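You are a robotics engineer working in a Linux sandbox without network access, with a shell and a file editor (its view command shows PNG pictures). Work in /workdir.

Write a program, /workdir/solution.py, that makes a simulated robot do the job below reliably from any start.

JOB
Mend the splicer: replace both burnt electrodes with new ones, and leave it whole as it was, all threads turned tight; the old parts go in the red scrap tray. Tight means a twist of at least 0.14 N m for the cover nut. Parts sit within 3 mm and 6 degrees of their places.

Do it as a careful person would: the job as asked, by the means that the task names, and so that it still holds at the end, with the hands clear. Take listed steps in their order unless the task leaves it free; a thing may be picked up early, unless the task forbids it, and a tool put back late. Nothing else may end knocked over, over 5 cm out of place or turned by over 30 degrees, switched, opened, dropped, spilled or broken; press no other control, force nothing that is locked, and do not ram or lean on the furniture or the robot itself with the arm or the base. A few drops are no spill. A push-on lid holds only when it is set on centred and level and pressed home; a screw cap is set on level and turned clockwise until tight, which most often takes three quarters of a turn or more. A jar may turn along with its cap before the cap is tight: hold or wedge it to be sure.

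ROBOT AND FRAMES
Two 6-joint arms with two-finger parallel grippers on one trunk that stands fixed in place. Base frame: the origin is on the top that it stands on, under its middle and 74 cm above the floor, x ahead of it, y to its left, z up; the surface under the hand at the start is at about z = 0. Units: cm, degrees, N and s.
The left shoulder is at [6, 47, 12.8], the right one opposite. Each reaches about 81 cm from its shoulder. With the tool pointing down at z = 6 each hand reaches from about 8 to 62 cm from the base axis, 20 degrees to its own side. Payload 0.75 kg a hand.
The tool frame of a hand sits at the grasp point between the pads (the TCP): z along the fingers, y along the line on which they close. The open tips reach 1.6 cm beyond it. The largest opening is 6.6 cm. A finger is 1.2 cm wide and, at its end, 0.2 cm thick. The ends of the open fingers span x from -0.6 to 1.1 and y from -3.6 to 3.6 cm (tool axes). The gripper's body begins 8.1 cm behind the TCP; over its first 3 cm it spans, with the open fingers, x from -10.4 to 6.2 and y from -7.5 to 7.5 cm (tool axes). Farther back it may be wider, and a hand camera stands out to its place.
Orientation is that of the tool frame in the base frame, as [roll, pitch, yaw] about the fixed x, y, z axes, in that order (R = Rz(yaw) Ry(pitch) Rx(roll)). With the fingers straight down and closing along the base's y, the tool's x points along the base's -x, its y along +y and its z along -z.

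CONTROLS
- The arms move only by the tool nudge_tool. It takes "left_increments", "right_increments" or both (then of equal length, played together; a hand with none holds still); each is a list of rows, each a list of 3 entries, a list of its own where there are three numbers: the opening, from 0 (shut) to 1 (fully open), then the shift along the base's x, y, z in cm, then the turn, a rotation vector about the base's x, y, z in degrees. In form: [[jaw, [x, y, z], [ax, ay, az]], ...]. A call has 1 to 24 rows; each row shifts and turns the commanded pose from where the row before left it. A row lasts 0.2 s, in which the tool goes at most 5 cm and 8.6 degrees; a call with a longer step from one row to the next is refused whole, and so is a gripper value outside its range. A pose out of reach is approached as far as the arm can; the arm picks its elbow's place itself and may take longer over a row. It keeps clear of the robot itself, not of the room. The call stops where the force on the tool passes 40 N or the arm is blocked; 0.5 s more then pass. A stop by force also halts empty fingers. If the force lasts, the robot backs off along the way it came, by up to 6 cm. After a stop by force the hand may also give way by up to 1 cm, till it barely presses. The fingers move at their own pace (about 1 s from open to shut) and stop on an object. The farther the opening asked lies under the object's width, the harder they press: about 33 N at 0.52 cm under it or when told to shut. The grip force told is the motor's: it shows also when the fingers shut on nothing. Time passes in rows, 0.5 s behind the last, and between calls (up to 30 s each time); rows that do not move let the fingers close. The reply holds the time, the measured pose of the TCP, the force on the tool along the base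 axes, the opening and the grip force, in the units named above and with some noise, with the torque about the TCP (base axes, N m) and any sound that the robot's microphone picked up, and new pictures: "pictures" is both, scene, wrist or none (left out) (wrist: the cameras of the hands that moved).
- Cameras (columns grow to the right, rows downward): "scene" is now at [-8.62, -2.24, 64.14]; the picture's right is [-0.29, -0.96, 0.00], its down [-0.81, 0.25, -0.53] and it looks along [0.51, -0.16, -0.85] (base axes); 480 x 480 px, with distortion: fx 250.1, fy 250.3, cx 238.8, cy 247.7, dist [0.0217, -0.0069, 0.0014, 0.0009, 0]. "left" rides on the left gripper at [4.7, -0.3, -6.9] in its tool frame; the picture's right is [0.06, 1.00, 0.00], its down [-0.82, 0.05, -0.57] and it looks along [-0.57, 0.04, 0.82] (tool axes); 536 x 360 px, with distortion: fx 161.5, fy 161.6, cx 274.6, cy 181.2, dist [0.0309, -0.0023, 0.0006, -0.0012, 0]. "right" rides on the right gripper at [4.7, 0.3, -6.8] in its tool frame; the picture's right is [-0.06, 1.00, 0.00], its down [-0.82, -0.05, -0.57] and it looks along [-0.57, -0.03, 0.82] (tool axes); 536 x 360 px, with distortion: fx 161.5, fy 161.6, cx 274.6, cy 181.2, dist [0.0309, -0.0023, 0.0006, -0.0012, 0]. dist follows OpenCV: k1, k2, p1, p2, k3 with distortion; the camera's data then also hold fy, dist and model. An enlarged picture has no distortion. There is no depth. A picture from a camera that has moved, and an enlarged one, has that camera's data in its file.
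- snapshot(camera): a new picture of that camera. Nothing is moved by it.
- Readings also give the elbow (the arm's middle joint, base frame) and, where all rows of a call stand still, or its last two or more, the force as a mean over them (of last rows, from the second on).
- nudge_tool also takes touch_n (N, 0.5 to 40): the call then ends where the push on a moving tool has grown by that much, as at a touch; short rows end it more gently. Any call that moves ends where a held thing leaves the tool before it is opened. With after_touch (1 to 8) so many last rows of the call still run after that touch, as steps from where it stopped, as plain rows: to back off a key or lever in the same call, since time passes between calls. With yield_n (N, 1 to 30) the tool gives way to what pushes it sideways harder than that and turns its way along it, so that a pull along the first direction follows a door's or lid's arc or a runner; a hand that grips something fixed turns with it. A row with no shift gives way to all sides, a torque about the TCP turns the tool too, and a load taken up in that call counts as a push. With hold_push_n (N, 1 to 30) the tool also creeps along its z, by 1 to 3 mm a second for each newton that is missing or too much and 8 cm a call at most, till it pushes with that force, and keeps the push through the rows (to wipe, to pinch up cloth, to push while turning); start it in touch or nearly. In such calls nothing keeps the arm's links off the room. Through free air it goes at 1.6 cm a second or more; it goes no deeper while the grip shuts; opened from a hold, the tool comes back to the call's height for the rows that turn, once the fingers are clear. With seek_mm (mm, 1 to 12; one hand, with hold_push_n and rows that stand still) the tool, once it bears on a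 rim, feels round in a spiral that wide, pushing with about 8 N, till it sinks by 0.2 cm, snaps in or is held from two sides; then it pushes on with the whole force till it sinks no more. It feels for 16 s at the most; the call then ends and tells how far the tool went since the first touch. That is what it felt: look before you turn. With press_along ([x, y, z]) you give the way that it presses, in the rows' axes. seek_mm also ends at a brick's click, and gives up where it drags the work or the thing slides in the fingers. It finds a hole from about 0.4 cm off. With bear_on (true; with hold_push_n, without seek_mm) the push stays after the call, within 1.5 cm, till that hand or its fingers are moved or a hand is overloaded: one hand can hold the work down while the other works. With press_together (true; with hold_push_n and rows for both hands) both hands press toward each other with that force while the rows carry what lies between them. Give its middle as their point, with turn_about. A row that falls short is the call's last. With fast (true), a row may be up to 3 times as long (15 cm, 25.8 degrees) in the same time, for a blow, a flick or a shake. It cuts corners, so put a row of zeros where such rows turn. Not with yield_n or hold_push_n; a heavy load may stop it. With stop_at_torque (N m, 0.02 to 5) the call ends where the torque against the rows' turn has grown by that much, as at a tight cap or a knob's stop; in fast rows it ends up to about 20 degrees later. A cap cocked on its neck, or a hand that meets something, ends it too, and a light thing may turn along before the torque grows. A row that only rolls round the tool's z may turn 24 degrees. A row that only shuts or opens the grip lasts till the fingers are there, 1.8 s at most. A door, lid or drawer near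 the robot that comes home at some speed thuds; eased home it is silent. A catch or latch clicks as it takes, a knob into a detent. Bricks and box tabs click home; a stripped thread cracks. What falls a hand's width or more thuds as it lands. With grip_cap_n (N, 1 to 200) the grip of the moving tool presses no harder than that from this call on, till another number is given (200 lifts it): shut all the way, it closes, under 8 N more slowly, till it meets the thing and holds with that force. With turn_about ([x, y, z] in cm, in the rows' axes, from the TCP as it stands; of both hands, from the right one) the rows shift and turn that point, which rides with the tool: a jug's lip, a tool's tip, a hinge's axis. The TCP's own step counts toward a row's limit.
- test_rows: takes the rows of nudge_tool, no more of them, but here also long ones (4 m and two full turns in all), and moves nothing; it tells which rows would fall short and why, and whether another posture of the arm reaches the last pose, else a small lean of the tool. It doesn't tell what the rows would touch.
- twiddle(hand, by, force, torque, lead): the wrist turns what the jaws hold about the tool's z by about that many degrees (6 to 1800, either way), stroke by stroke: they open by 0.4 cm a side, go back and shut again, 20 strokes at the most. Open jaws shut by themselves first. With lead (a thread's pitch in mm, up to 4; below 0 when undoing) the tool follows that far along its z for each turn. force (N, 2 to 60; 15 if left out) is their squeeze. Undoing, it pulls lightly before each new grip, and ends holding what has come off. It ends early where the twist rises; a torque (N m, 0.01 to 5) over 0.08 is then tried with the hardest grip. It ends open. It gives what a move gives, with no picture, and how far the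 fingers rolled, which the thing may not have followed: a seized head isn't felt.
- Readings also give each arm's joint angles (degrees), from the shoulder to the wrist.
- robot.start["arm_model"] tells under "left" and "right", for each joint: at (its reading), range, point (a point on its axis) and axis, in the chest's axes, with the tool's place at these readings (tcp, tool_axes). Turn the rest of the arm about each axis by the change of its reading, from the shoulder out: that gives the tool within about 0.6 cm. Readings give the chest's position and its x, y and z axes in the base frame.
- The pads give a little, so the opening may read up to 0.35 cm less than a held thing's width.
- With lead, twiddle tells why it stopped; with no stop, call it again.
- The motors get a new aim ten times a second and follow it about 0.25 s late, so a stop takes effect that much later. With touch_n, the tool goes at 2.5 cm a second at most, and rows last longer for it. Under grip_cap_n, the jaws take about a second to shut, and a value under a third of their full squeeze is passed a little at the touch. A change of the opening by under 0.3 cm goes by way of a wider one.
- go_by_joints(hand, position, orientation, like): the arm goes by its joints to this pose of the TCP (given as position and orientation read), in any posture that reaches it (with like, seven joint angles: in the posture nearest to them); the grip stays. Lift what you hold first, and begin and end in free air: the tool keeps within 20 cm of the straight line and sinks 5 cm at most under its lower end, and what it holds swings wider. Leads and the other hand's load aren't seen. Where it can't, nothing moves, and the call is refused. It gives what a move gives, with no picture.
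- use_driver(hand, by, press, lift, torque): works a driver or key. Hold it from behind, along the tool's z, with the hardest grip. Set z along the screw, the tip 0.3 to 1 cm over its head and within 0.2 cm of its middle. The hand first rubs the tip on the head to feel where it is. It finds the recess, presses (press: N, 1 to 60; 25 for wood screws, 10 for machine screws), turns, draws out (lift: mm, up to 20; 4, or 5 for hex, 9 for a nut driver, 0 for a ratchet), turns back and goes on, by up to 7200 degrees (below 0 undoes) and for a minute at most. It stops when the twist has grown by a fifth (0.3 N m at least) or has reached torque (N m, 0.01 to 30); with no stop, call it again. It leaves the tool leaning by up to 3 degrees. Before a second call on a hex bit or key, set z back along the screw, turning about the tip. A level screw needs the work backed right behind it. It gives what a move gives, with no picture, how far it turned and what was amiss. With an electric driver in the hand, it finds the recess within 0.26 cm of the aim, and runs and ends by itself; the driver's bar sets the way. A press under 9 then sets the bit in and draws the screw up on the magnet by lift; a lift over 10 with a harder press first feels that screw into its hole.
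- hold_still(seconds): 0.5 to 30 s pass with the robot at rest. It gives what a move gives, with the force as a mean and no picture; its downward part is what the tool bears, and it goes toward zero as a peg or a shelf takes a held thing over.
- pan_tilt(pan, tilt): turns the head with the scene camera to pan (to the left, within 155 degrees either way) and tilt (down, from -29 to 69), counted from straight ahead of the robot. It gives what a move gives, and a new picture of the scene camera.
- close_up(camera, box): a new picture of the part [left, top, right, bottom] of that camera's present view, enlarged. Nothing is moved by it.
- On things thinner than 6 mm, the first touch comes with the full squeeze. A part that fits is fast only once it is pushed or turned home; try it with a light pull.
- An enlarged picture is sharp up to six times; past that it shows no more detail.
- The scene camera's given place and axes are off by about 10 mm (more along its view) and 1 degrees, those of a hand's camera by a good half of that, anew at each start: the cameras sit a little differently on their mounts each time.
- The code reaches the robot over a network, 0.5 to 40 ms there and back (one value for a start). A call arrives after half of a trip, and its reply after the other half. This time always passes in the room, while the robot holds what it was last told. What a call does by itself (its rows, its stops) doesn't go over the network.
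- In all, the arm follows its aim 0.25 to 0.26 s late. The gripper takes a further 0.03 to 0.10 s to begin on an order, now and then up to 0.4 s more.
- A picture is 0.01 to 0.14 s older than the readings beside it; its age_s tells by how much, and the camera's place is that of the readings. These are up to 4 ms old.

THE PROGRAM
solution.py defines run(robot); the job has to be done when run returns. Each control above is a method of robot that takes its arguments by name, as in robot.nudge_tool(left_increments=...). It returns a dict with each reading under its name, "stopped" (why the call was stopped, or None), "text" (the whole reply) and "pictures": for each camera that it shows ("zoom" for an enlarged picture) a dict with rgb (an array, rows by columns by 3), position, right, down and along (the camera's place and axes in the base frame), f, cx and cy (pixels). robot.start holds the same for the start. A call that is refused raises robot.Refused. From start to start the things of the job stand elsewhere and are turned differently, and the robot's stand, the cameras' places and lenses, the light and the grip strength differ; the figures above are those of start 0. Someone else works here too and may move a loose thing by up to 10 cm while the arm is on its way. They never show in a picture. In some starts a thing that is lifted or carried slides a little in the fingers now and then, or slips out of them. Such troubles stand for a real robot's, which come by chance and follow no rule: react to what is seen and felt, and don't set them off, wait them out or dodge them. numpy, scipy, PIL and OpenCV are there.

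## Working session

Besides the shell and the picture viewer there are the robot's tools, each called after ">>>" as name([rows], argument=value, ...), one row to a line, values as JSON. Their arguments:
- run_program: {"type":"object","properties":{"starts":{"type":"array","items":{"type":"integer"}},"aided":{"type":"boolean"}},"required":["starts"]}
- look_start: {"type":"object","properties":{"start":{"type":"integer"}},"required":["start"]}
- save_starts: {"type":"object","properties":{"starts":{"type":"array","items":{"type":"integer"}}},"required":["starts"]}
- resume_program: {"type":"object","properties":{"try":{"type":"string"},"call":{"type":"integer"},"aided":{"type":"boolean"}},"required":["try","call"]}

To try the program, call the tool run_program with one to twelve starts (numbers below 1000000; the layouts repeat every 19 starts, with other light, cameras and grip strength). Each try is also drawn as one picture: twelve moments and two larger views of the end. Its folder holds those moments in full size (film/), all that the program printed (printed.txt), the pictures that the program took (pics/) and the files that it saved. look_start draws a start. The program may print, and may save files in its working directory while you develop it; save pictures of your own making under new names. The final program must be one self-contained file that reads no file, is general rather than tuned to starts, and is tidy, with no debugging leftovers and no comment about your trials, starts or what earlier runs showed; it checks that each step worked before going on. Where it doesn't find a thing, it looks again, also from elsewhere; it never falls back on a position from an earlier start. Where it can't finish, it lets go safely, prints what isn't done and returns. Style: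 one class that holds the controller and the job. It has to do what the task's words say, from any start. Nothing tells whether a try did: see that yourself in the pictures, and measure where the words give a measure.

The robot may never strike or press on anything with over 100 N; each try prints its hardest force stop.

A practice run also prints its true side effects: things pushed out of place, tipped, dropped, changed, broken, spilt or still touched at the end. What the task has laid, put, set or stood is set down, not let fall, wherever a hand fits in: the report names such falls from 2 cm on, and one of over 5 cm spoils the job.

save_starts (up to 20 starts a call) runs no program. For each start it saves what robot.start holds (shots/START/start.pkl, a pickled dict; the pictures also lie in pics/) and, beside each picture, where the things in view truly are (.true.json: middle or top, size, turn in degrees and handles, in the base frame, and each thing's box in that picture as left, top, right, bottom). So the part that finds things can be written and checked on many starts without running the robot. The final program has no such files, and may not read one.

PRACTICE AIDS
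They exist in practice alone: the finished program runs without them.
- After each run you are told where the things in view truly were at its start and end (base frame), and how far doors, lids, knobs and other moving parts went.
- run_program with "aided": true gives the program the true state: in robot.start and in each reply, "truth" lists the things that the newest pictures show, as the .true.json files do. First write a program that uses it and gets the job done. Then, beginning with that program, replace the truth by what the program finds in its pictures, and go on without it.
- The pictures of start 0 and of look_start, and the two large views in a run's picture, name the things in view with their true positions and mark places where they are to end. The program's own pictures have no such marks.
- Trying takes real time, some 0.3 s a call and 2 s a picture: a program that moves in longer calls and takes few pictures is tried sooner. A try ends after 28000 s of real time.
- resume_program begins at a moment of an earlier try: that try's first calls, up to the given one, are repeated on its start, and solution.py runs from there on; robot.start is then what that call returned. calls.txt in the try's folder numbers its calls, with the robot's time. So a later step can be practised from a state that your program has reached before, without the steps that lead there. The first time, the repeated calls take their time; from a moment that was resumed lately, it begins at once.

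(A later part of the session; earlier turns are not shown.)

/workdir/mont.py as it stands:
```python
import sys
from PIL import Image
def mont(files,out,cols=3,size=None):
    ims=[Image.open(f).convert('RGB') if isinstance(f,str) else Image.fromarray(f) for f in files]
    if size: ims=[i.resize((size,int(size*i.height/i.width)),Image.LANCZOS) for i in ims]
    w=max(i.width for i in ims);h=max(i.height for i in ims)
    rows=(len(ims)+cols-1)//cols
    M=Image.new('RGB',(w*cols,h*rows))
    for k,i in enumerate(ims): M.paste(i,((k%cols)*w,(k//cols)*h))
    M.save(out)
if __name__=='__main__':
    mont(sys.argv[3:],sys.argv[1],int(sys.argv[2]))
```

View /tmp/a.png

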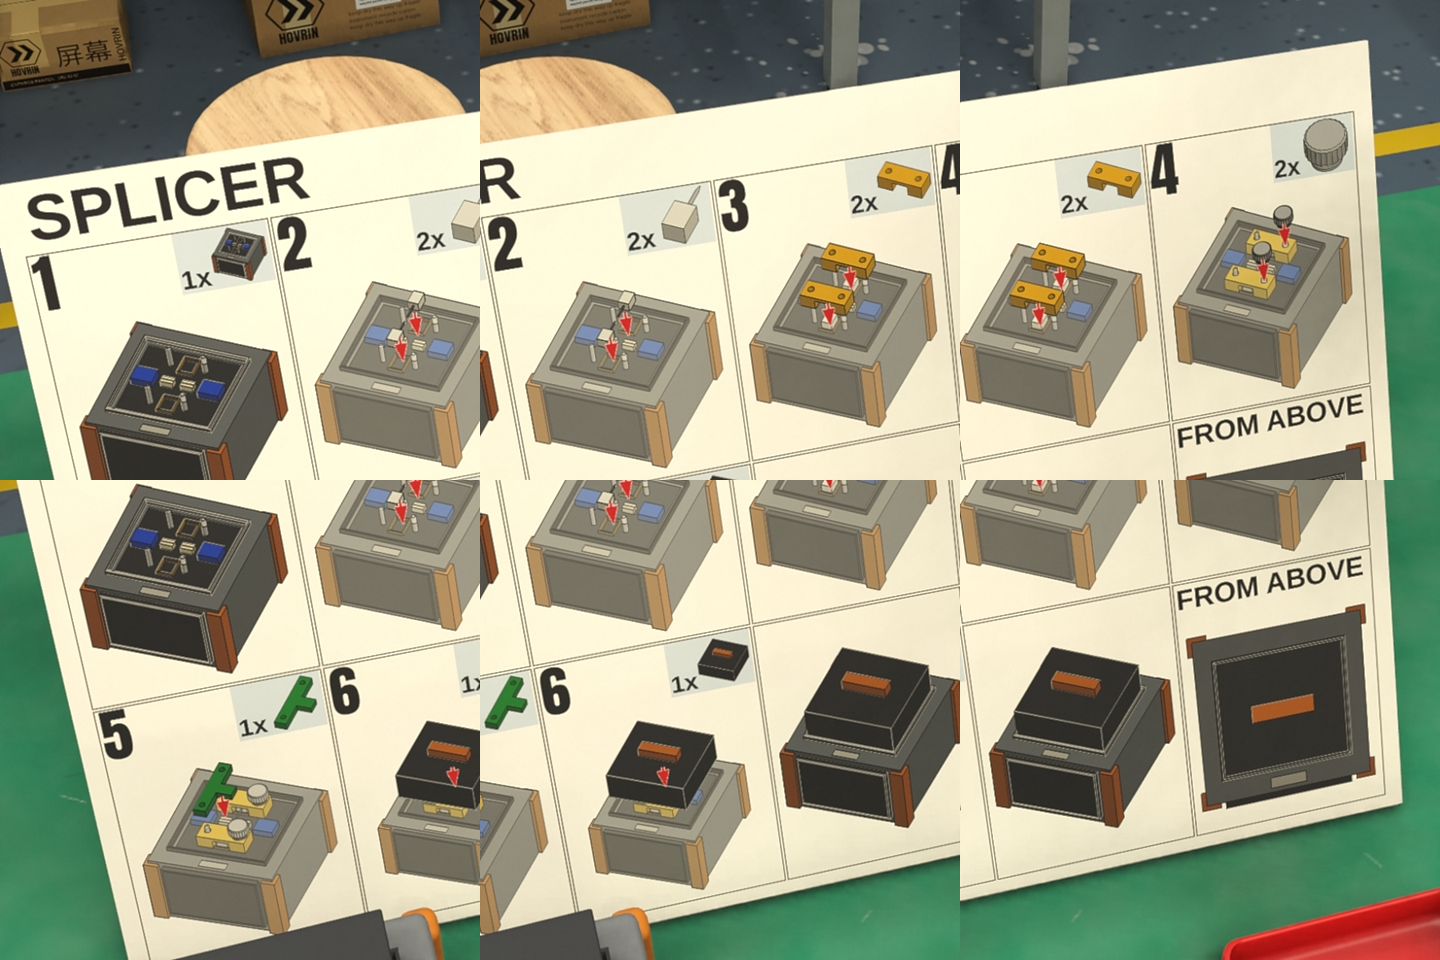

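View /tmp/b.png

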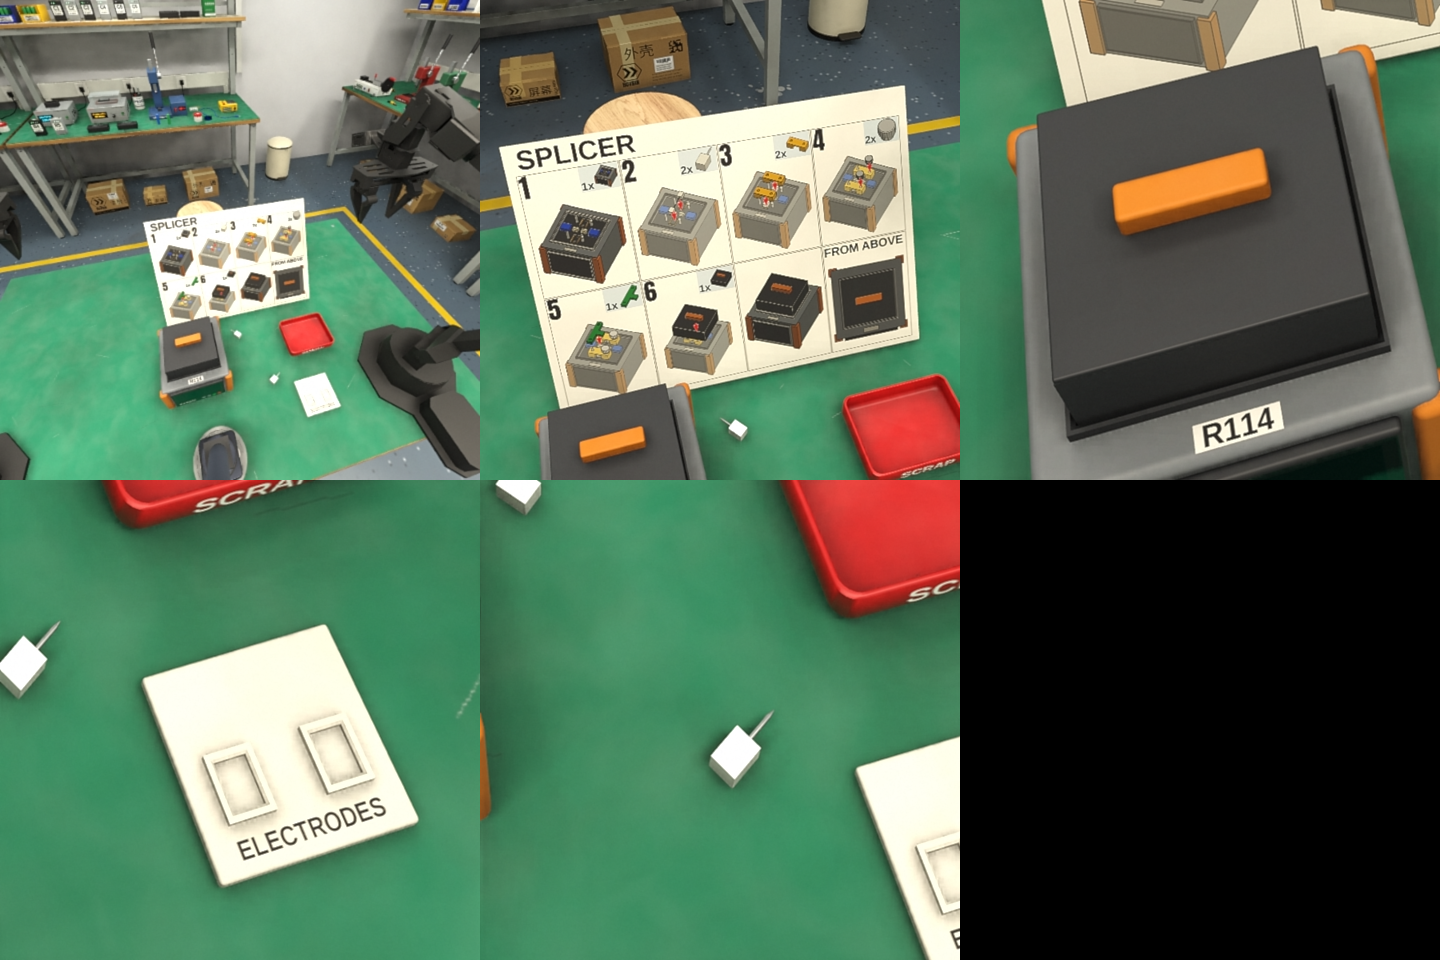

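```bash
cd /workdir; python3 mont.py /tmp/a.png 4 $(for i in 1 2 3 4 5 6 7 8 9 10 11 12; do echo shots/$i/pics/000_scene.png; done);  python3 mont.py /tmp/b.png 3 $(for i in 13 14 15 16 17 18; do echo shots/$i/pics/000_scene.png; done)
python3 - <<'E'
import pickle
for s in range(19):
    d=pickle.load(open(f'/workdir/shots/{s}/start.pkl','rb'))
    print(s,d['left_position'],d['right_position'],d['left_orientation'],d['right_orientation'],d['head pan, tilt'],d['pictures']['scene']['position'],d['arm_model']['left']['point'][0],d['arm_model']['right']['point'][0],d['chest position'])
print(d['pictures']['scene'].keys(), d['pictures']['left'].keys())
E
```

```text
0 [33.6, 10.67, 26.5] [29.97, -18.73, 26.65] [179.3, -0.6, 179.7] [-179.5, -0.4, -179.7] [-16.9, 57.8] [-8.62 -2.24 64.14] [6.0, 47.0, -4.8] [6.0, -47.0, -4.8] [0.0, 0.01, 12.8]
1 [30.09, 47.03, 32.5] [26.32, -32.58, 36.08] [179.9, -0.6, 179.8] [-179.5, -0.5, -179.9] [-28.2, 59.5] [-9.41 -3.53 63.91] [6.0, 47.0, -4.8] [6.0, -47.0, -4.8] [-0.01, -0.02, 12.8]
2 [28.67, 2.94, 26.42] [32.11, -26.79, 26.61] [179.1, -0.5, 179.7] [-179.4, -0.7, -179.9] [-28.1, 61.7] [-9.67 -3.38 63.62] [6.0, 47.0, -4.8] [6.0, -47.0, -4.8] [0.01, -0.02, 12.81]
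3 [28.07, 6.6, 26.52] [30.14, -18.42, 31.03] [179.2, -0.4, 179.7] [-179.3, -0.4, -179.8] [1.5, 68.8] [-9.86  0.17 62.81] [6.0, 47.0, -4.8] [6.0, -47.0, -4.8] [0.01, -0.0, 12.8]
4 [30.44, 17.93, 26.63] [28.05, -6.72, 26.46] [179.3, -0.3, 179.8] [-179.2, -0.4, -179.9] [-16.5, 58.5] [-8.69 -2.16 64.04] [6.0, 47.0, -4.8] [6.0, -47.0, -4.8] [0.01, -0.0, 12.79]
5 [32.3, 14.29, 26.53] [32.98, -12.67, 26.51] [179.3, -0.5, 179.8] [-179.3, -0.5, -179.6] [-20.1, 61.7] [-9.26 -2.47 63.63] [6.0, 47.0, -4.8] [6.0, -47.0, -4.8] [-0.01, -0.01, 12.79]
6 [30.07, 47.02, 32.49] [27.49, -35.29, 36.39] [-179.9, -0.7, 179.9] [-179.7, -0.6, -179.9] [-15.0, 68.8] [-10.07  -1.59  62.81] [6.0, 47.0, -4.8] [6.0, -47.0, -4.8] [-0.01, 0.0, 12.79]
7 [30.05, 47.03, 30.63] [35.3, -40.57, 31.03] [-179.9, -0.6, 180.0] [-179.8, -0.6, 180.0] [-36.1, 59.3] [-9.93 -4.43 63.94] [6.0, 47.0, -4.8] [6.0, -47.0, -4.8] [0.01, 0.01, 12.82]
8 [32.99, 12.55, 26.52] [33.13, -12.16, 26.51] [179.3, -0.5, 179.8] [-179.2, -0.5, -179.8] [-17.7, 68.8] [-10.15  -1.87  62.81] [6.0, 47.0, -4.8] [6.0, -47.0, -4.8] [0.01, -0.01, 12.81]
9 [28.7, 2.57, 26.44] [38.21, -41.63, 29.35] [179.1, -0.4, 179.7] [-179.8, -0.8, -179.9] [-30.0, 68.1] [-10.59  -3.13  62.89] [6.0, 47.0, -4.8] [6.0, -47.0, -4.8] [0.0, -0.01, 12.8]
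10 [30.13, 29.07, 33.5] [30.09, -47.0, 32.54] [179.5, -0.6, 179.9] [-179.9, -0.5, -179.9] [31.1, 64.8] [-10.23   3.48  63.26] [6.0, 47.0, -4.8] [6.0, -47.0, -4.8] [-0.02, 0.0, 12.8]
11 [30.03, 46.98, 31.02] [30.96, -46.42, 31.5] [179.9, -0.8, -180.0] [-179.9, -0.6, -179.9] [-29.3, 66.6] [-10.35  -3.17  63.05] [6.0, 47.0, -4.8] [6.0, -47.0, -4.8] [-0.01, -0.01, 12.8]
12 [28.18, 6.1, 26.47] [33.98, -24.29, 26.63] [179.2, -0.4, 179.7] [-179.5, -0.6, -179.9] [8.4, 58.3] [-8.44  1.12 64.06] [6.0, 47.0, -4.8] [6.0, -47.0, -4.8] [0.0, 0.0, 12.8]
13 [30.62, 17.72, 29.78] [27.61, -8.36, 30.2] [179.4, -0.4, 179.9] [-179.2, -0.5, -179.7] [-14.7, 63.0] [-9.23 -1.77 63.47] [6.0, 47.0, -4.8] [6.0, -47.0, -4.8] [-0.01, 0.0, 12.79]
14 [39.63, 47.07, 26.11] [39.64, -36.78, 26.61] [179.9, -0.8, 179.7] [-179.7, -0.7, -180.0] [-14.6, 68.8] [-10.06  -1.54  62.81] [6.0, 47.0, -4.8] [6.0, -47.0, -4.8] [0.02, 0.0, 12.79]
15 [31.7, 15.67, 26.51] [27.36, -9.2, 30.44] [179.2, -0.5, 179.8] [-179.3, -0.4, -179.8] [11.4, 68.8] [-9.98  1.22 62.81] [6.0, 47.0, -4.8] [6.0, -47.0, -4.8] [-0.01, 0.01, 12.81]
16 [30.08, 46.99, 31.3] [35.22, -37.7, 31.62] [179.9, -0.6, -180.0] [-179.8, -0.5, 180.0] [4.1, 67.0] [-9.61  0.45 63.  ] [6.0, 47.0, -4.8] [6.0, -47.0, -4.8] [-0.0, -0.0, 12.78]
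17 [31.52, 15.95, 26.56] [31.54, -15.82, 26.55] [179.3, -0.5, 179.7] [-179.3, -0.6, -179.7] [8.7, 66.2] [-9.55  0.99 63.09] [6.0, 47.0, -4.8] [6.0, -47.0, -4.8] [0.02, 0.01, 12.8]
18 [39.64, 47.08, 26.17] [37.23, -40.32, 26.67] [179.9, -0.7, 179.9] [-179.8, -0.7, -179.9] [-30.3, 68.8] [-10.71  -3.1   62.81] [6.0, 47.0, -4.8] [6.0, -47.0, -4.8] [0.02, 0.01, 12.81]
dict_keys(['position', 'right', 'down', 'along', 'f', 'cx', 'cy', 'fy', 'dist', 'model', 'age_s', 'rgb']) dict_keys(['position', 'right', 'down', 'along', 'f', 'cx', 'cy', 'fy', 'dist', 'model', 'age_s', 'rgb'])
```

View /tmp/a.png

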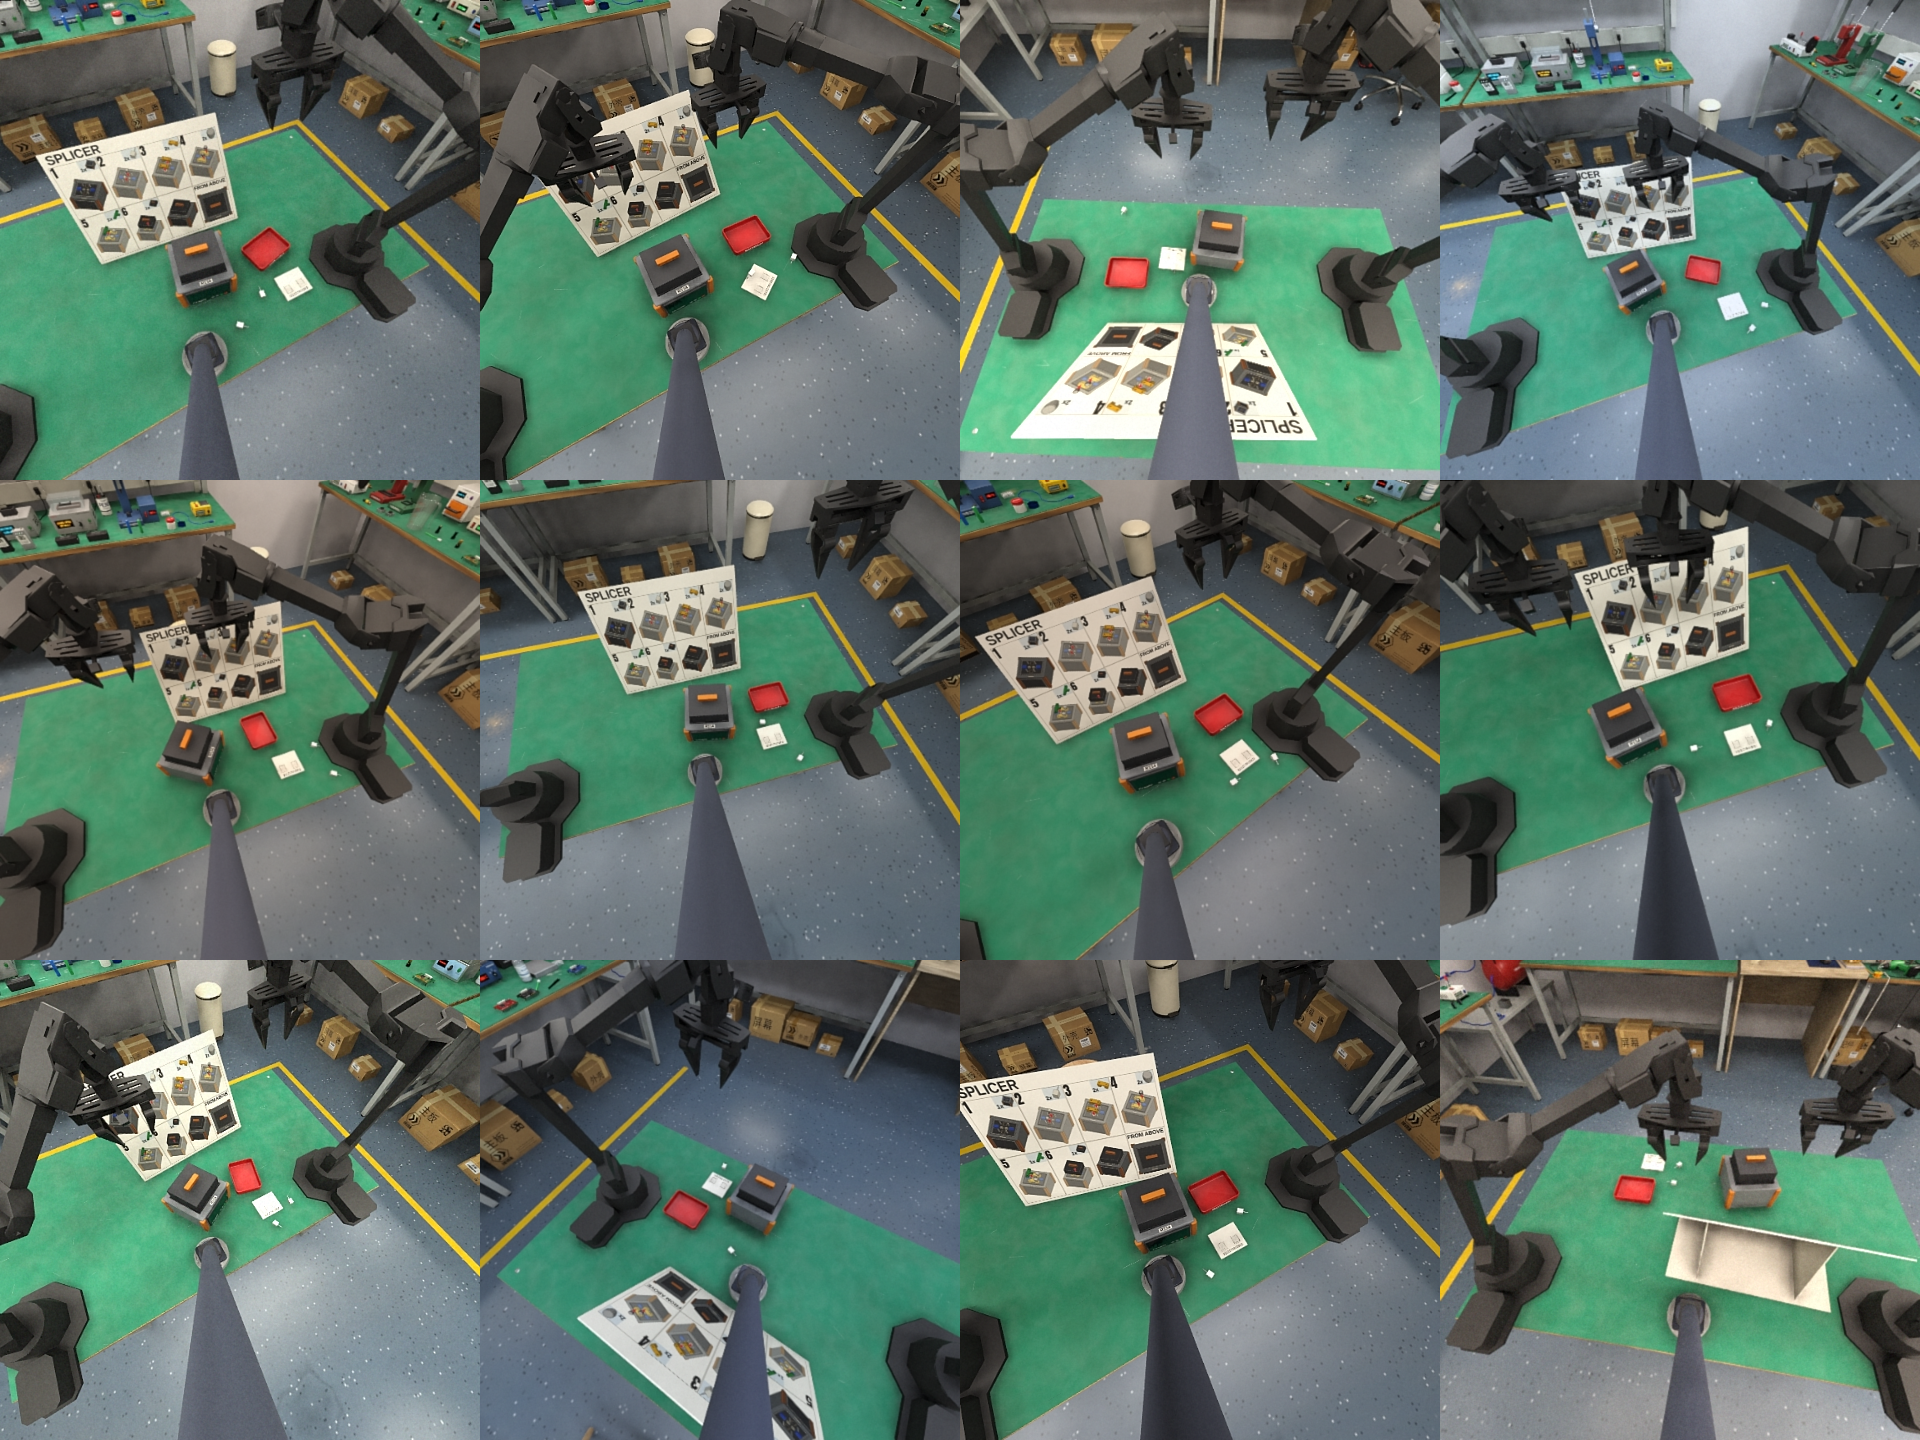

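View /tmp/b.png

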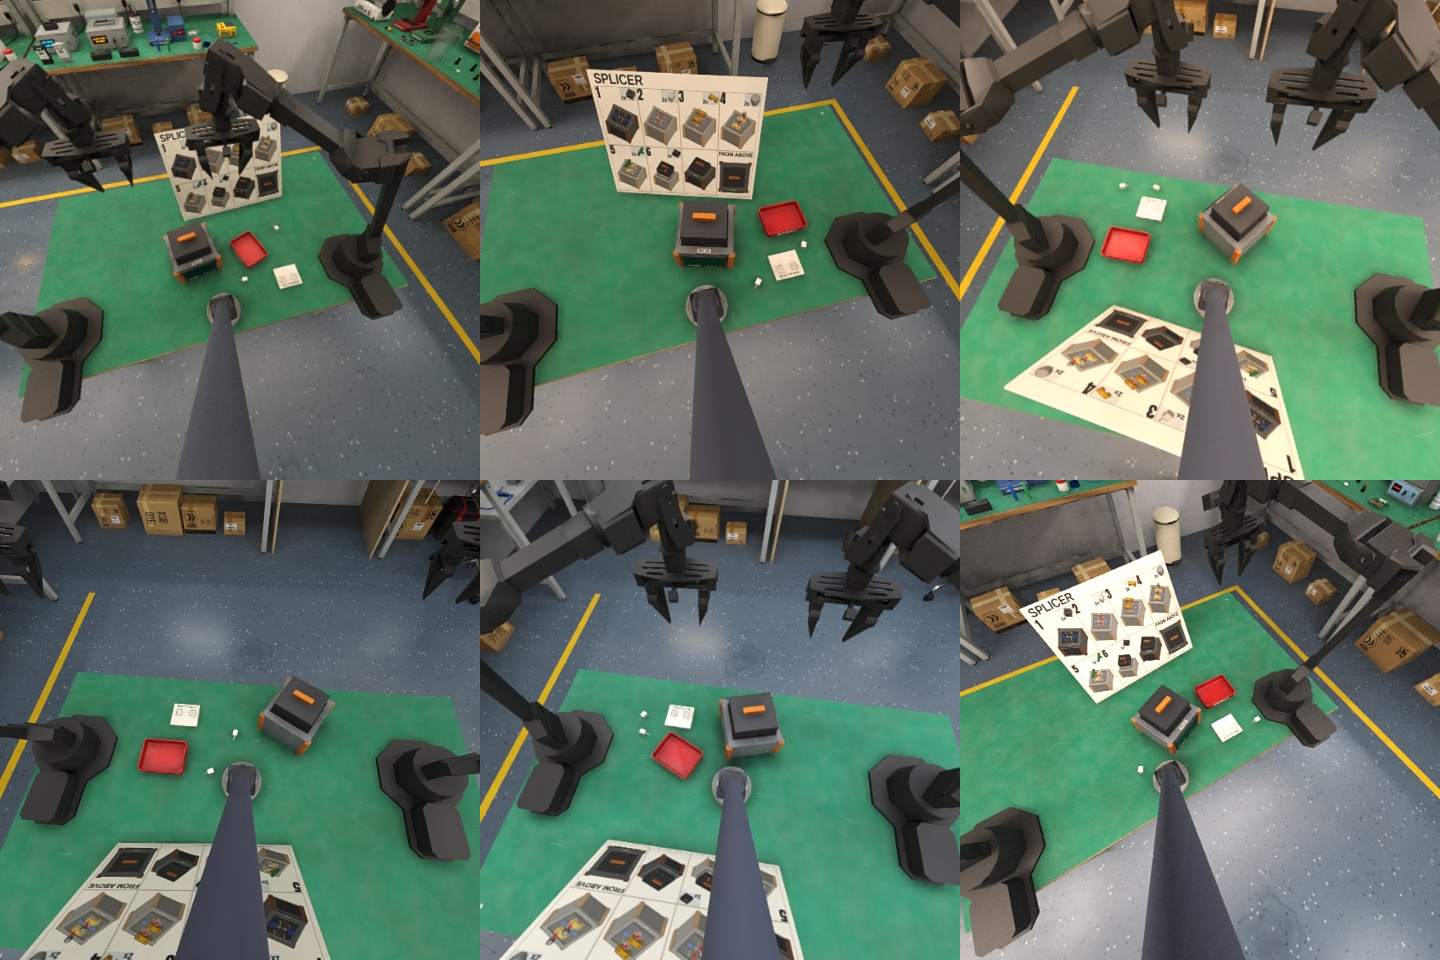

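```bash
cd /workdir; cat > dev.py <<'E'
import numpy as np, pickle
from PIL import Image
from scipy.spatial.transform import Rotation as Rot
np.set_printoptions(precision=2,suppress=True,linewidth=200)
def down(yaw):
    "tool rotation, fingers down, yaw 0 = closing along base y"
    return Rot.from_euler('z',yaw,degrees=True).as_matrix()@np.diag([-1.,1,-1])
class Dev:
    def __init__(s,robot):
        s.r=robot; s.last=robot.start; s.n=0; s.log=[]
        s.jaw={h:min(1,s.last[h+'_gripper_width']/6.6) for h in('left','right')}
    def pose(s,h):
        return np.array(s.last[h+'_position'],float),Rot.from_euler('xyz',s.last[h+'_orientation'],degrees=True).as_matrix()
    def call(s,name,**k):
        r=getattr(s.r,name)(**k)
        if 'left_position' in r: s.last=r
        s.log.append((name,k,{a:b for a,b in r.items() if a!='pictures'}))
        return r
    def rows(s,h,rows,**k):
        rows=[[float(j),[float(x) for x in p],[float(x) for x in w]] for j,p,w in rows]
        return s.call('nudge_tool',**{h+'_increments':rows},**k)
    def rel(s,h,d,w=(0,0,0),step=2.5,rest=0,**k):
        d=np.array(d,float);w=np.array(w,float)
        n=int(max(1,np.ceil(np.linalg.norm(d)/step),np.ceil(np.linalg.norm(w)/8)))
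        rows=[[s.jaw[h],d/n,w/n]]*n+[[s.jaw[h],[0,0,0],[0,0,0]]]*rest
        while rows:
            r=s.rows(h,rows[:24],**k); rows=rows[24:]
            if r['stopped']: print('STOP',r['stopped']);break
        return r
    def to(s,h,p,R=None,it=1,**k):
        for i in range(it):
            p0,R0=s.pose(h)
            w=Rot.from_matrix(R@R0.T).as_rotvec(degrees=True) if R is not None else (0,0,0)
            r=s.rel(h,np.array(p)-p0,w,**k)
        return r
    def grip(s,h,j,**k):
        s.jaw[h]=j
        return s.rows(h,[[j,[0,0,0],[0,0,0]]],**k)
    def show(s,h,tag=''):
        l=s.last
        print(tag,l['t'],l[h+'_position'],l[h+'_orientation'],'F',l[h+'_ft_force'],'T',l[h+'_torque'],'w',l[h+'_gripper_width'],l[h+'_gripper_force'],'q',l[h+'_joint angles'],l['stopped'] or '')
    def keep(s,name,pic,r):
        Image.fromarray(pic['rgb']).save(name+'.png')
        pickle.dump(dict(pic=pic,read={a:b for a,b in s.last.items() if a!='pictures'},truth=r.get('truth')),open(name+'.pkl','wb'))
        return pic
    def snap(s,cam,name):
        r=s.r.snapshot(camera=cam); return s.keep(name,r['pictures'][cam],r)
    def zoom(s,cam,box,name):
        r=s.r.close_up(camera=cam,box=[float(b) for b in box]); s.tr=r.get('truth'); return s.keep(name,r['pictures']['zoom'],r)
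    def save(s): pickle.dump(s.log,open('log.pkl','wb'))
def proj(p,P):
    d=np.array(P)-p['position']; z=d@p['along']
    return p['cx']+p['f']*(d@p['right'])/z, p['cy']+p['f']*(d@p['down'])/z
E
cat > solution.py <<'E'
import sys; sys.path.insert(0,'/workdir')
from dev import *
def run(robot):
    d=Dev(robot); h='right'
    d.rel('left',[-3,25,6]); d.rel(h,[0,0,6])
    d.to(h,[19,0,30],down(0)); d.show(h,'a')
    d.to(h,[19,2.2,24],down(90)); d.show(h,'b')
    d.to(h,[19,2.2,24],down(90)); d.show(h,'c')
    d.snap(h,'w0')
    for ax in range(3):
        for sg in (1,-1):
            for i in range(8):
                v=np.zeros(3);v[ax]=0.1*sg
                d.rel(h,v); d.show(h,'ax%d %d'%(ax,sg))
    d.call('hold_still',seconds=3); d.show(h,'still')
    print(d.last['text'])
    d.save()
E
```

```text
(no output)
```

>>> run_program(starts=[0], aided=true)

```text
start 0: the program ran to its end; ended at 49 s after 55 calls; force stops 0; side effects: none; picture: runs/004_start0/film.png
truly, at the start (base frame, cm): splicer body middle [18.7, 2.2, 6.3], turned -89.0 degrees; new electrode middle [11.6, -15.7, 0.6], turned -150.0 degrees; new electrode middle [24.8, -9.0, 0.6], turned -50.0 degrees; wind hood middle [18.8, 2.2, 12.9], turned -89.0 degrees; red scrap tray top [19.5, -27.0, 0.4], turned -90.0 degrees; leaflet middle [39.8, -12.6, 13.3], turned -91.0 degrees; red scrap tray middle [19.5, -27.0, 1.3], turned -90.0 degrees; electrode holder middle [6.0, -23.5, 0.5], turned -90.0 degrees
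truly, at the end (base frame, cm): splicer body middle [18.7, 2.2, 6.3], turned -89.0 degrees; new electrode middle [11.6, -15.7, 0.6], turned -150.0 degrees; new electrode middle [24.8, -9.0, 0.6], turned -50.0 degrees; wind hood middle [18.8, 2.2, 12.9], turned -89.0 degrees; red scrap tray top [19.5, -27.0, 0.4], turned -90.0 degrees; leaflet middle [39.8, -12.6, 13.3], turned -91.0 degrees; electrode holder middle [6.0, -23.5, 0.5], turned -90.0 degrees; red scrap tray middle [19.5, -27.0, 1.3], turned -90.0 degrees
.6 0.1 q [75.3, 38.6, 0.0, 28.6, 0.3, 113.0, -15.2] 
ax2 1 38.6 [18.83, 2.29, 24.37] [179.7, 0.0, -89.5] F [-3.4, -12.4, -6.9] T [0.24, -0.09, 0.02] w 6.6 0.1 q [75.3, 38.7, 0.0, 28.1, 0.3, 113.4, -15.2] 
ax2 1 39.3 [18.85, 2.27, 24.79] [179.7, 0.2, -89.5] F [-2.8, -14.7, -7.3] T [0.23, -0.04, -0.01] w 6.6 0.1 q [75.3, 39.2, 0.0, 26.3, 0.3, 114.4, -15.2] 
ax2 -1 40.0 [18.85, 2.27, 24.78] [179.7, 0.3, -89.5] F [-0.4, 2.5, 3.6] T [-0.22, 0.1, 0.02] w 6.6 0.1 q [75.3, 39.2, 0.0, 26.4, 0.3, 114.3, -15.2] 
ax2 -1 40.7 [18.87, 2.35, 23.94] [179.6, -0.4, -89.5] F [2.1, 13.4, 6.1] T [-0.17, 0.08, -0.02] w 6.6 0.2 q [75.3, 39.1, 0.0, 28.2, 0.3, 113.3, -15.2] 
ax2 -1 41.5 [18.88, 2.39, 23.91] [179.6, -0.4, -89.5] F [2.4, 11.8, 5.0] T [-0.24, 0.05, -0.01] w 6.6 0.1 q [75.3, 39.1, 0.0, 28.3, 0.3, 113.2, -15.2] 
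ax2 -1 42.2 [18.87, 2.45, 23.32] [179.4, -0.9, -89.5] F [5.1, 17.8, 7.3] T [-0.22, 0.07, -0.03] w 6.6 0.1 q [75.3, 39.0, 0.0, 29.6, 0.3, 112.4, -15.2] 
ax2 -1 42.9 [18.87, 2.44, 23.32] [179.4, -0.9, -89.5] F [3.0, 12.4, 3.9] T [-0.16, 0.03, 0.0] w 6.6 0.0 q [75.3, 39.0, 0.0, 29.7, 0.3, 112.4, -15.2] 
ax2 -1 43.6 [18.9, 2.48, 23.14] [179.4, -0.9, -89.5] F [4.5, 18.3, 7.8] T [-0.25, 0.1, -0.04] w 6.6 0.1 q [75.3, 39.0, 0.0, 30.0, 0.3, 112.1, -15.2] 
ax2 -1 44.4 [18.88, 2.45, 22.89] [179.4, -1.1, -89.5] F [4.8, 21.5, 6.9] T [-0.22, 0.06, 0.0] w 6.6 0.0 q [75.3, 38.5, 0.0, 31.4, 0.3, 111.3, -15.2] 
ax2 -1 45.1 [18.89, 2.47, 22.85] [179.4, -1.0, -89.5] F [5.5, 20.5, 6.5] T [-0.25, 0.09, -0.04] w 6.6 0.0 q [75.3, 38.5, 0.0, 31.6, 0.3, 111.1, -15.2] 
still 48.6 [18.9, 2.45, 22.9] [179.4, -1.0, -89.5] F [4.5, 18.0, 6.6] T [-0.19, 0.05, -0.01] w 6.6 0.0 q [75.3, 38.4, 0.0, 31.7, 0.3, 111.1, -15.2] 
t: 48.6
left_position: [30.6, 35.66, 32.95]
left_orientation: [179.6, -0.6, 179.8]
left_ft_force: [1.3, -1.0, 0.2]
left_mean force: [1.12, -0.68, 0.46]
left_torque: [0.02, -0.02, 0.04]
left_gripper_width: 6.6
left_gripper_force: 0.0
left_joint angles: [24.8, -13.3, 0.0, 84.7, -0.1, 109.3, 24.6]
left_elbow: [4.99, 47.49, 43.41]
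right_position: [18.9, 2.45, 22.9]
right_orientation: [179.4, -1.0, -89.5]
right_ft_force: [4.5, 18.0, 6.6]
right_mean force: [4.8, 18.69, 6.86]
right_torque: [-0.19, 0.05, -0.01]
right_gripper_width: 6.6
right_gripper_force: 0.0
right_joint angles: [75.3, 38.4, 0.0, 31.7, 0.3, 111.1, -15.2]
right_elbow: [11.91, -24.51, 32.61]
chest position: [0.0, 0.01, 12.8]
chest axes: [[1.0, 0.0, 0.0], [0.0, 1.0, 0.0], [0.0, 0.0, 1.0]]
head pan, tilt: [-16.9, 57.8]
```

```bash
cd /workdir; head -52 runs/004_start0/printed.txt | cut -c1-190
```

```text
a 6.3 [20.22, -1.54, 30.11] [-179.7, 0.0, -179.6] F [-2.5, -4.9, -1.3] T [0.19, -0.02, 0.05] w 6.6 0.0 q [72.7, 39.2, 0.0, 14.5, -0.1, 126.7, 72.2] 
b 9.2 [18.98, 1.99, 23.97] [179.0, -0.7, -90.8] F [-4.3, -16.0, -6.6] T [0.27, -0.06, 0.01] w 6.6 0.2 q [74.9, 38.0, 0.0, 30.1, 0.9, 112.9, -14.0] 
c 9.9 [19.05, 2.29, 23.74] [179.5, -0.2, -89.5] F [2.3, 8.7, 5.9] T [-0.22, 0.15, 0.02] w 6.6 0.0 q [75.0, 38.1, 0.0, 30.5, 0.4, 111.8, -15.3] 
ax0 1 10.8 [19.04, 2.3, 23.72] [179.6, -0.2, -89.5] F [2.2, 8.2, 5.2] T [-0.21, 0.11, 0.0] w 6.6 0.0 q [75.0, 38.1, 0.0, 30.5, 0.4, 111.8, -15.3] 
ax0 1 11.6 [19.07, 2.33, 23.54] [179.5, -0.3, -89.4] F [3.9, 11.7, 6.2] T [-0.25, 0.12, 0.04] w 6.6 0.1 q [75.0, 38.1, 0.0, 30.9, 0.4, 111.5, -15.5] 
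ax0 1 12.3 [19.05, 2.34, 23.48] [179.5, -0.3, -89.4] F [2.2, 7.5, 3.2] T [-0.19, 0.1, 0.02] w 6.6 0.0 q [75.0, 38.1, 0.0, 31.1, 0.4, 111.4, -15.5] 
ax0 1 13.0 [19.15, 2.32, 23.46] [179.5, -0.3, -89.3] F [1.6, 8.0, 3.4] T [-0.2, 0.09, -0.02] w 6.6 0.1 q [74.9, 38.1, 0.0, 31.1, 0.4, 111.4, -15.6] 
ax0 1 13.7 [19.17, 2.32, 23.46] [179.5, -0.3, -89.4] F [0.9, 8.0, 3.2] T [-0.13, 0.05, 0.0] w 6.6 0.2 q [74.9, 38.1, 0.0, 31.1, 0.4, 111.4, -15.6] 
ax0 1 14.5 [19.24, 2.31, 23.46] [179.5, -0.3, -89.3] F [2.0, 6.2, 3.1] T [-0.15, 0.09, -0.02] w 6.6 0.1 q [74.8, 38.0, 0.0, 31.1, 0.4, 111.3, -15.7] 
ax0 1 15.2 [19.33, 2.3, 23.61] [179.6, -0.1, -89.3] F [-4.1, -11.9, -6.8] T [0.27, -0.04, 0.01] w 6.6 0.1 q [74.7, 38.1, 0.0, 30.7, 0.4, 111.4, -15.9] 
ax0 1 15.9 [19.45, 2.3, 23.7] [179.6, 0.0, -89.3] F [-3.6, -12.9, -7.3] T [0.24, -0.02, 0.04] w 6.6 0.1 q [74.6, 38.1, 0.0, 30.6, 0.4, 111.5, -16.0] 
ax0 -1 16.6 [19.45, 2.3, 23.7] [179.7, 0.0, -89.3] F [-1.4, -4.3, -2.0] T [0.2, -0.05, -0.02] w 6.6 0.2 q [74.6, 38.1, 0.0, 30.6, 0.4, 111.5, -16.0] 
ax0 -1 17.4 [19.45, 2.3, 23.71] [179.7, 0.0, -89.3] F [-0.7, -4.9, -2.8] T [0.18, -0.05, 0.03] w 6.6 0.1 q [74.6, 38.1, 0.0, 30.5, 0.4, 111.5, -16.0] 
ax0 -1 18.1 [19.45, 2.29, 23.68] [179.6, 0.0, -89.4] F [2.8, 8.1, 5.1] T [-0.2, 0.07, 0.03] w 6.6 0.0 q [74.6, 38.1, 0.0, 30.6, 0.4, 111.5, -15.9] 
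ax0 -1 18.8 [19.43, 2.29, 23.67] [179.6, 0.0, -89.5] F [-0.6, -0.4, -0.2] T [0.01, 0.04, 0.03] w 6.6 0.0 q [74.6, 38.1, 0.0, 30.6, 0.4, 111.5, -15.8] 
ax0 -1 19.5 [19.41, 2.3, 23.67] [179.6, 0.0, -89.5] F [0.1, 0.3, -0.5] T [0.06, 0.06, 0.04] w 6.6 0.1 q [74.6, 38.1, 0.0, 30.6, 0.4, 111.5, -15.8] 
ax0 -1 20.3 [19.26, 2.34, 23.68] [179.6, 0.0, -89.5] F [-0.1, -0.4, -0.3] T [0.06, 0.06, 0.04] w 6.6 0.1 q [74.8, 38.1, 0.0, 30.6, 0.4, 111.5, -15.6] 
ax0 -1 21.0 [19.08, 2.34, 23.43] [179.5, -0.4, -89.5] F [3.3, 12.7, 6.1] T [-0.19, 0.09, 0.05] w 6.6 0.0 q [75.0, 38.1, 0.0, 31.2, 0.4, 111.3, -15.4] 
ax0 -1 21.7 [19.08, 2.34, 23.42] [179.5, -0.4, -89.5] F [4.0, 12.4, 6.0] T [-0.23, 0.08, 0.01] w 6.6 0.0 q [75.0, 38.0, 0.0, 31.2, 0.4, 111.3, -15.4] 
ax1 1 22.4 [19.04, 2.36, 23.43] [179.5, -0.4, -89.5] F [-1.7, -7.2, -5.7] T [0.22, -0.04, 0.0] w 6.6 0.0 q [75.1, 38.1, 0.0, 31.2, 0.4, 111.3, -15.3] 
ax1 1 23.1 [19.0, 2.39, 23.88] [179.7, 0.1, -89.5] F [-2.9, -14.3, -7.7] T [0.28, -0.02, 0.04] w 6.6 0.0 q [75.1, 38.1, 0.0, 30.2, 0.4, 111.7, -15.3] 
ax1 1 23.9 [18.99, 2.48, 23.96] [179.7, 0.3, -89.5] F [-3.6, -15.9, -7.2] T [0.24, -0.01, 0.02] w 6.6 0.0 q [75.2, 38.6, 0.0, 29.1, 0.4, 112.2, -15.2] 
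ax1 1 24.6 [18.98, 2.49, 23.97] [179.7, 0.3, -89.5] F [-3.3, -16.1, -7.5] T [0.23, -0.07, 0.01] w 6.6 0.0 q [75.2, 38.6, 0.0, 29.1, 0.4, 112.2, -15.2] 
ax1 1 25.3 [18.98, 2.6, 23.97] [179.7, 0.2, -89.5] F [-4.2, -15.7, -7.9] T [0.25, -0.04, 0.02] w 6.6 0.1 q [75.2, 39.2, 0.0, 28.0, 0.4, 112.7, -15.2] 
ax1 1 26.1 [19.0, 2.73, 23.97] [179.7, 0.3, -89.5] F [-3.1, -16.3, -7.7] T [0.27, 0.0, 0.0] w 6.6 0.1 q [75.2, 40.0, 0.0, 26.5, 0.4, 113.4, -15.2] 
ax1 1 26.8 [19.0, 2.86, 23.94] [179.7, 0.3, -89.5] F [-3.5, -14.8, -7.0] T [0.19, -0.04, 0.02] w 6.6 0.1 q [75.2, 40.8, 0.0, 25.0, 0.4, 114.0, -15.1] 
ax1 1 27.5 [19.03, 2.97, 23.96] [179.7, 0.3, -89.5] F [-2.9, -14.3, -6.0] T [0.25, -0.03, 0.02] w 6.6 0.2 q [75.3, 41.7, 0.0, 23.2, 0.4, 114.9, -15.1] 
ax1 -1 28.2 [19.02, 3.01, 23.17] [179.5, -0.6, -89.5] F [3.0, 14.4, 6.4] T [-0.21, 0.1, 0.01] w 6.6 0.0 q [75.3, 41.6, 0.0, 25.1, 0.3, 114.0, -15.1] 
ax1 -1 28.9 [19.02, 3.01, 23.16] [179.5, -0.6, -89.5] F [4.2, 15.3, 5.8] T [-0.21, 0.07, 0.0] w 6.6 0.0 q [75.3, 41.6, 0.0, 25.2, 0.3, 114.0, -15.1] 
ax1 -1 29.7 [19.02, 2.95, 22.71] [179.4, -1.1, -89.5] F [4.3, 21.3, 7.0] T [-0.25, 0.09, -0.01] w 6.6 0.1 q [75.3, 41.2, 0.0, 26.9, 0.3, 113.2, -15.1] 
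ax1 -1 30.4 [18.97, 2.83, 22.74] [179.4, -1.1, -89.5] F [4.9, 21.4, 7.5] T [-0.27, 0.11, 0.01] w 6.6 0.1 q [75.3, 40.5, 0.0, 28.1, 0.3, 112.7, -15.1] 
ax1 -1 31.1 [18.97, 2.82, 22.74] [179.4, -1.1, -89.5] F [5.9, 20.0, 6.5] T [-0.2, 0.14, 0.0] w 6.6 0.1 q [75.3, 40.4, 0.0, 28.2, 0.3, 112.7, -15.1] 
ax1 -1 31.8 [18.91, 2.66, 22.74] [179.4, -1.0, -89.5] F [5.5, 20.7, 8.0] T [-0.22, 0.08, -0.01] w 6.6 0.0 q [75.3, 39.3, 0.0, 30.3, 0.3, 111.6, -15.1] 
ax1 -1 32.6 [18.9, 2.61, 22.72] [179.4, -1.1, -89.5] F [4.8, 22.3, 7.6] T [-0.22, 0.09, -0.03] w 6.6 0.1 q [75.3, 39.0, 0.0, 30.8, 0.3, 111.4, -15.2] 
ax1 -1 33.3 [18.89, 2.54, 22.7] [179.4, -1.1, -89.5] F [5.6, 21.9, 7.8] T [-0.22, 0.08, 0.04] w 6.6 0.1 q [75.3, 38.6, 0.0, 31.6, 0.3, 111.0, -15.2] 
ax2 1 34.0 [18.89, 2.52, 22.74] [179.4, -1.1, -89.5] F [0.6, -0.9, -4.9] T [0.22, -0.01, 0.0] w 6.6 0.1 q [75.3, 38.6, 0.0, 31.6, 0.3, 111.0, -15.2] 
ax2 1 34.7 [18.88, 2.49, 23.01] [179.4, -0.9, -89.5] F [-1.1, -1.9, -4.7] T [0.23, -0.05, 0.0] w 6.6 0.1 q [75.3, 38.6, 0.0, 31.0, 0.3, 111.4, -15.2] 
ax2 1 35.5 [18.87, 2.42, 23.31] [179.5, -0.7, -89.5] F [-1.4, -4.7, -4.9] T [0.26, -0.03, -0.01] w 6.6 0.2 q [75.3, 38.6, 0.0, 30.4, 0.3, 111.9, -15.2] 
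ax2 1 36.4 [18.88, 2.37, 23.74] [179.6, -0.4, -89.5] F [-1.7, -7.9, -6.7] T [0.25, -0.05, -0.03] w 6.6 0.1 q [75.3, 38.6, 0.0, 29.5, 0.3, 112.4, -15.2] 
ax2 1 37.1 [18.86, 2.36, 24.02] [179.6, -0.2, -89.5] F [-2.1, -11.0, -7.0] T [0.23, -0.03, 0.02] w 6.6 0.1 q [75.3, 38.6, 0.0, 28.9, 0.3, 112.8, -15.2] 
ax2 1 37.8 [18.85, 2.31, 24.13] [179.6, -0.2, -89.5] F [-3.1, -11.4, -6.7] T [0.25, -0.04, 0.01] w 6.6 0.1 q [75.3, 38.6, 0.0, 28.6, 0.3, 113.0, -15.2] 
ax2 1 38.6 [18.83, 2.29, 24.37] [179.7, 0.0, -89.5] F [-3.4, -12.4, -6.9] T [0.24, -0.09, 0.02] w 6.6 0.1 q [75.3, 38.7, 0.0, 28.1, 0.3, 113.4, -15.2] 
ax2 1 39.3 [18.85, 2.27, 24.79] [179.7, 0.2, -89.5] F [-2.8, -14.7, -7.3] T [0.23, -0.04, -0.01] w 6.6 0.1 q [75.3, 39.2, 0.0, 26.3, 0.3, 114.4, -15.2] 
ax2 -1 40.0 [18.85, 2.27, 24.78] [179.7, 0.3, -89.5] F [-0.4, 2.5, 3.6] T [-0.22, 0.1, 0.02] w 6.6 0.1 q [75.3, 39.2, 0.0, 26.4, 0.3, 114.3, -15.2] 
ax2 -1 40.7 [18.87, 2.35, 23.94] [179.6, -0.4, -89.5] F [2.1, 13.4, 6.1] T [-0.17, 0.08, -0.02] w 6.6 0.2 q [75.3, 39.1, 0.0, 28.2, 0.3, 113.3, -15.2] 
ax2 -1 41.5 [18.88, 2.39, 23.91] [179.6, -0.4, -89.5] F [2.4, 11.8, 5.0] T [-0.24, 0.05, -0.01] w 6.6 0.1 q [75.3, 39.1, 0.0, 28.3, 0.3, 113.2, -15.2] 
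ax2 -1 42.2 [18.87, 2.45, 23.32] [179.4, -0.9, -89.5] F [5.1, 17.8, 7.3] T [-0.22, 0.07, -0.03] w 6.6 0.1 q [75.3, 39.0, 0.0, 29.6, 0.3, 112.4, -15.2] 
ax2 -1 42.9 [18.87, 2.44, 23.32] [179.4, -0.9, -89.5] F [3.0, 12.4, 3.9] T [-0.16, 0.03, 0.0] w 6.6 0.0 q [75.3, 39.0, 0.0, 29.7, 0.3, 112.4, -15.2] 
ax2 -1 43.6 [18.9, 2.48, 23.14] [179.4, -0.9, -89.5] F [4.5, 18.3, 7.8] T [-0.25, 0.1, -0.04] w 6.6 0.1 q [75.3, 39.0, 0.0, 30.0, 0.3, 112.1, -15.2] 
ax2 -1 44.4 [18.88, 2.45, 22.89] [179.4, -1.1, -89.5] F [4.8, 21.5, 6.9] T [-0.22, 0.06, 0.0] w 6.6 0.0 q [75.3, 38.5, 0.0, 31.4, 0.3, 111.3, -15.2] 
ax2 -1 45.1 [18.89, 2.47, 22.85] [179.4, -1.0, -89.5] F [5.5, 20.5, 6.5] T [-0.25, 0.09, -0.04] w 6.6 0.0 q [75.3, 38.5, 0.0, 31.6, 0.3, 111.1, -15.2] 
still 48.6 [18.9, 2.45, 22.9] [179.4, -1.0, -89.5] F [4.5, 18.0, 6.6] T [-0.19, 0.05, -0.01] w 6.6 0.0 q [75.3, 38.4, 0.0, 31.7, 0.3, 111.1, -15.2] 
```

View /workdir/runs/004_start0/w0.png

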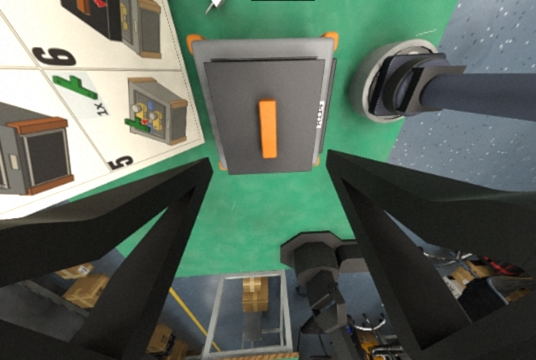

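```bash
cd /workdir; cat > solution.py <<'E'
import sys; sys.path.insert(0,'/workdir')
from dev import *
def run(robot):
    d=Dev(robot); h='left'
    d.rel('right',[-3,-20,6]); d.rel(h,[0,0,4])
    d.to(h,[18.8,2.2,24],down(-90)); d.show(h,'b')
    d.to(h,[18.8,2.2,19],down(-90),it=2); d.show(h,'c')
    d.snap(h,'w0')
    d.grip(h,0.6)
    d.to(h,[18.8,2.2,16.3],down(-90),step=1); d.show(h,'c')
    d.snap(h,'w1')
    d.zoom('scene',[145,240,245,340],'s1')
    d.grip(h,0); d.show(h,'grip')
    d.snap(h,'w2')
    d.rel(h,[0,0,8],step=1); d.show(h,'up')
    d.snap(h,'w3')
    d.zoom('scene',[145,220,245,320],'s2')
    d.rel(h,[0,22,0]); d.show(h,'side')
    d.zoom('scene',[150,245,230,325],'s3')
    print(d.tr)
    d.rel(h,[0,0,-22],touch_n=8); d.show(h,'down')
    d.grip(h,0.6)
    d.rel(h,[0,0,15]); d.show(h,'up')
    d.grip(h,1)
    d.to(h,[18.8,2.2,19],down(-90),it=2); d.show(h,'c')
    d.snap(h,'w4'); d.zoom(h,[200,40,350,190],'w5')
    print(d.tr)
    d.save()
E
```

```text
(no output)
```

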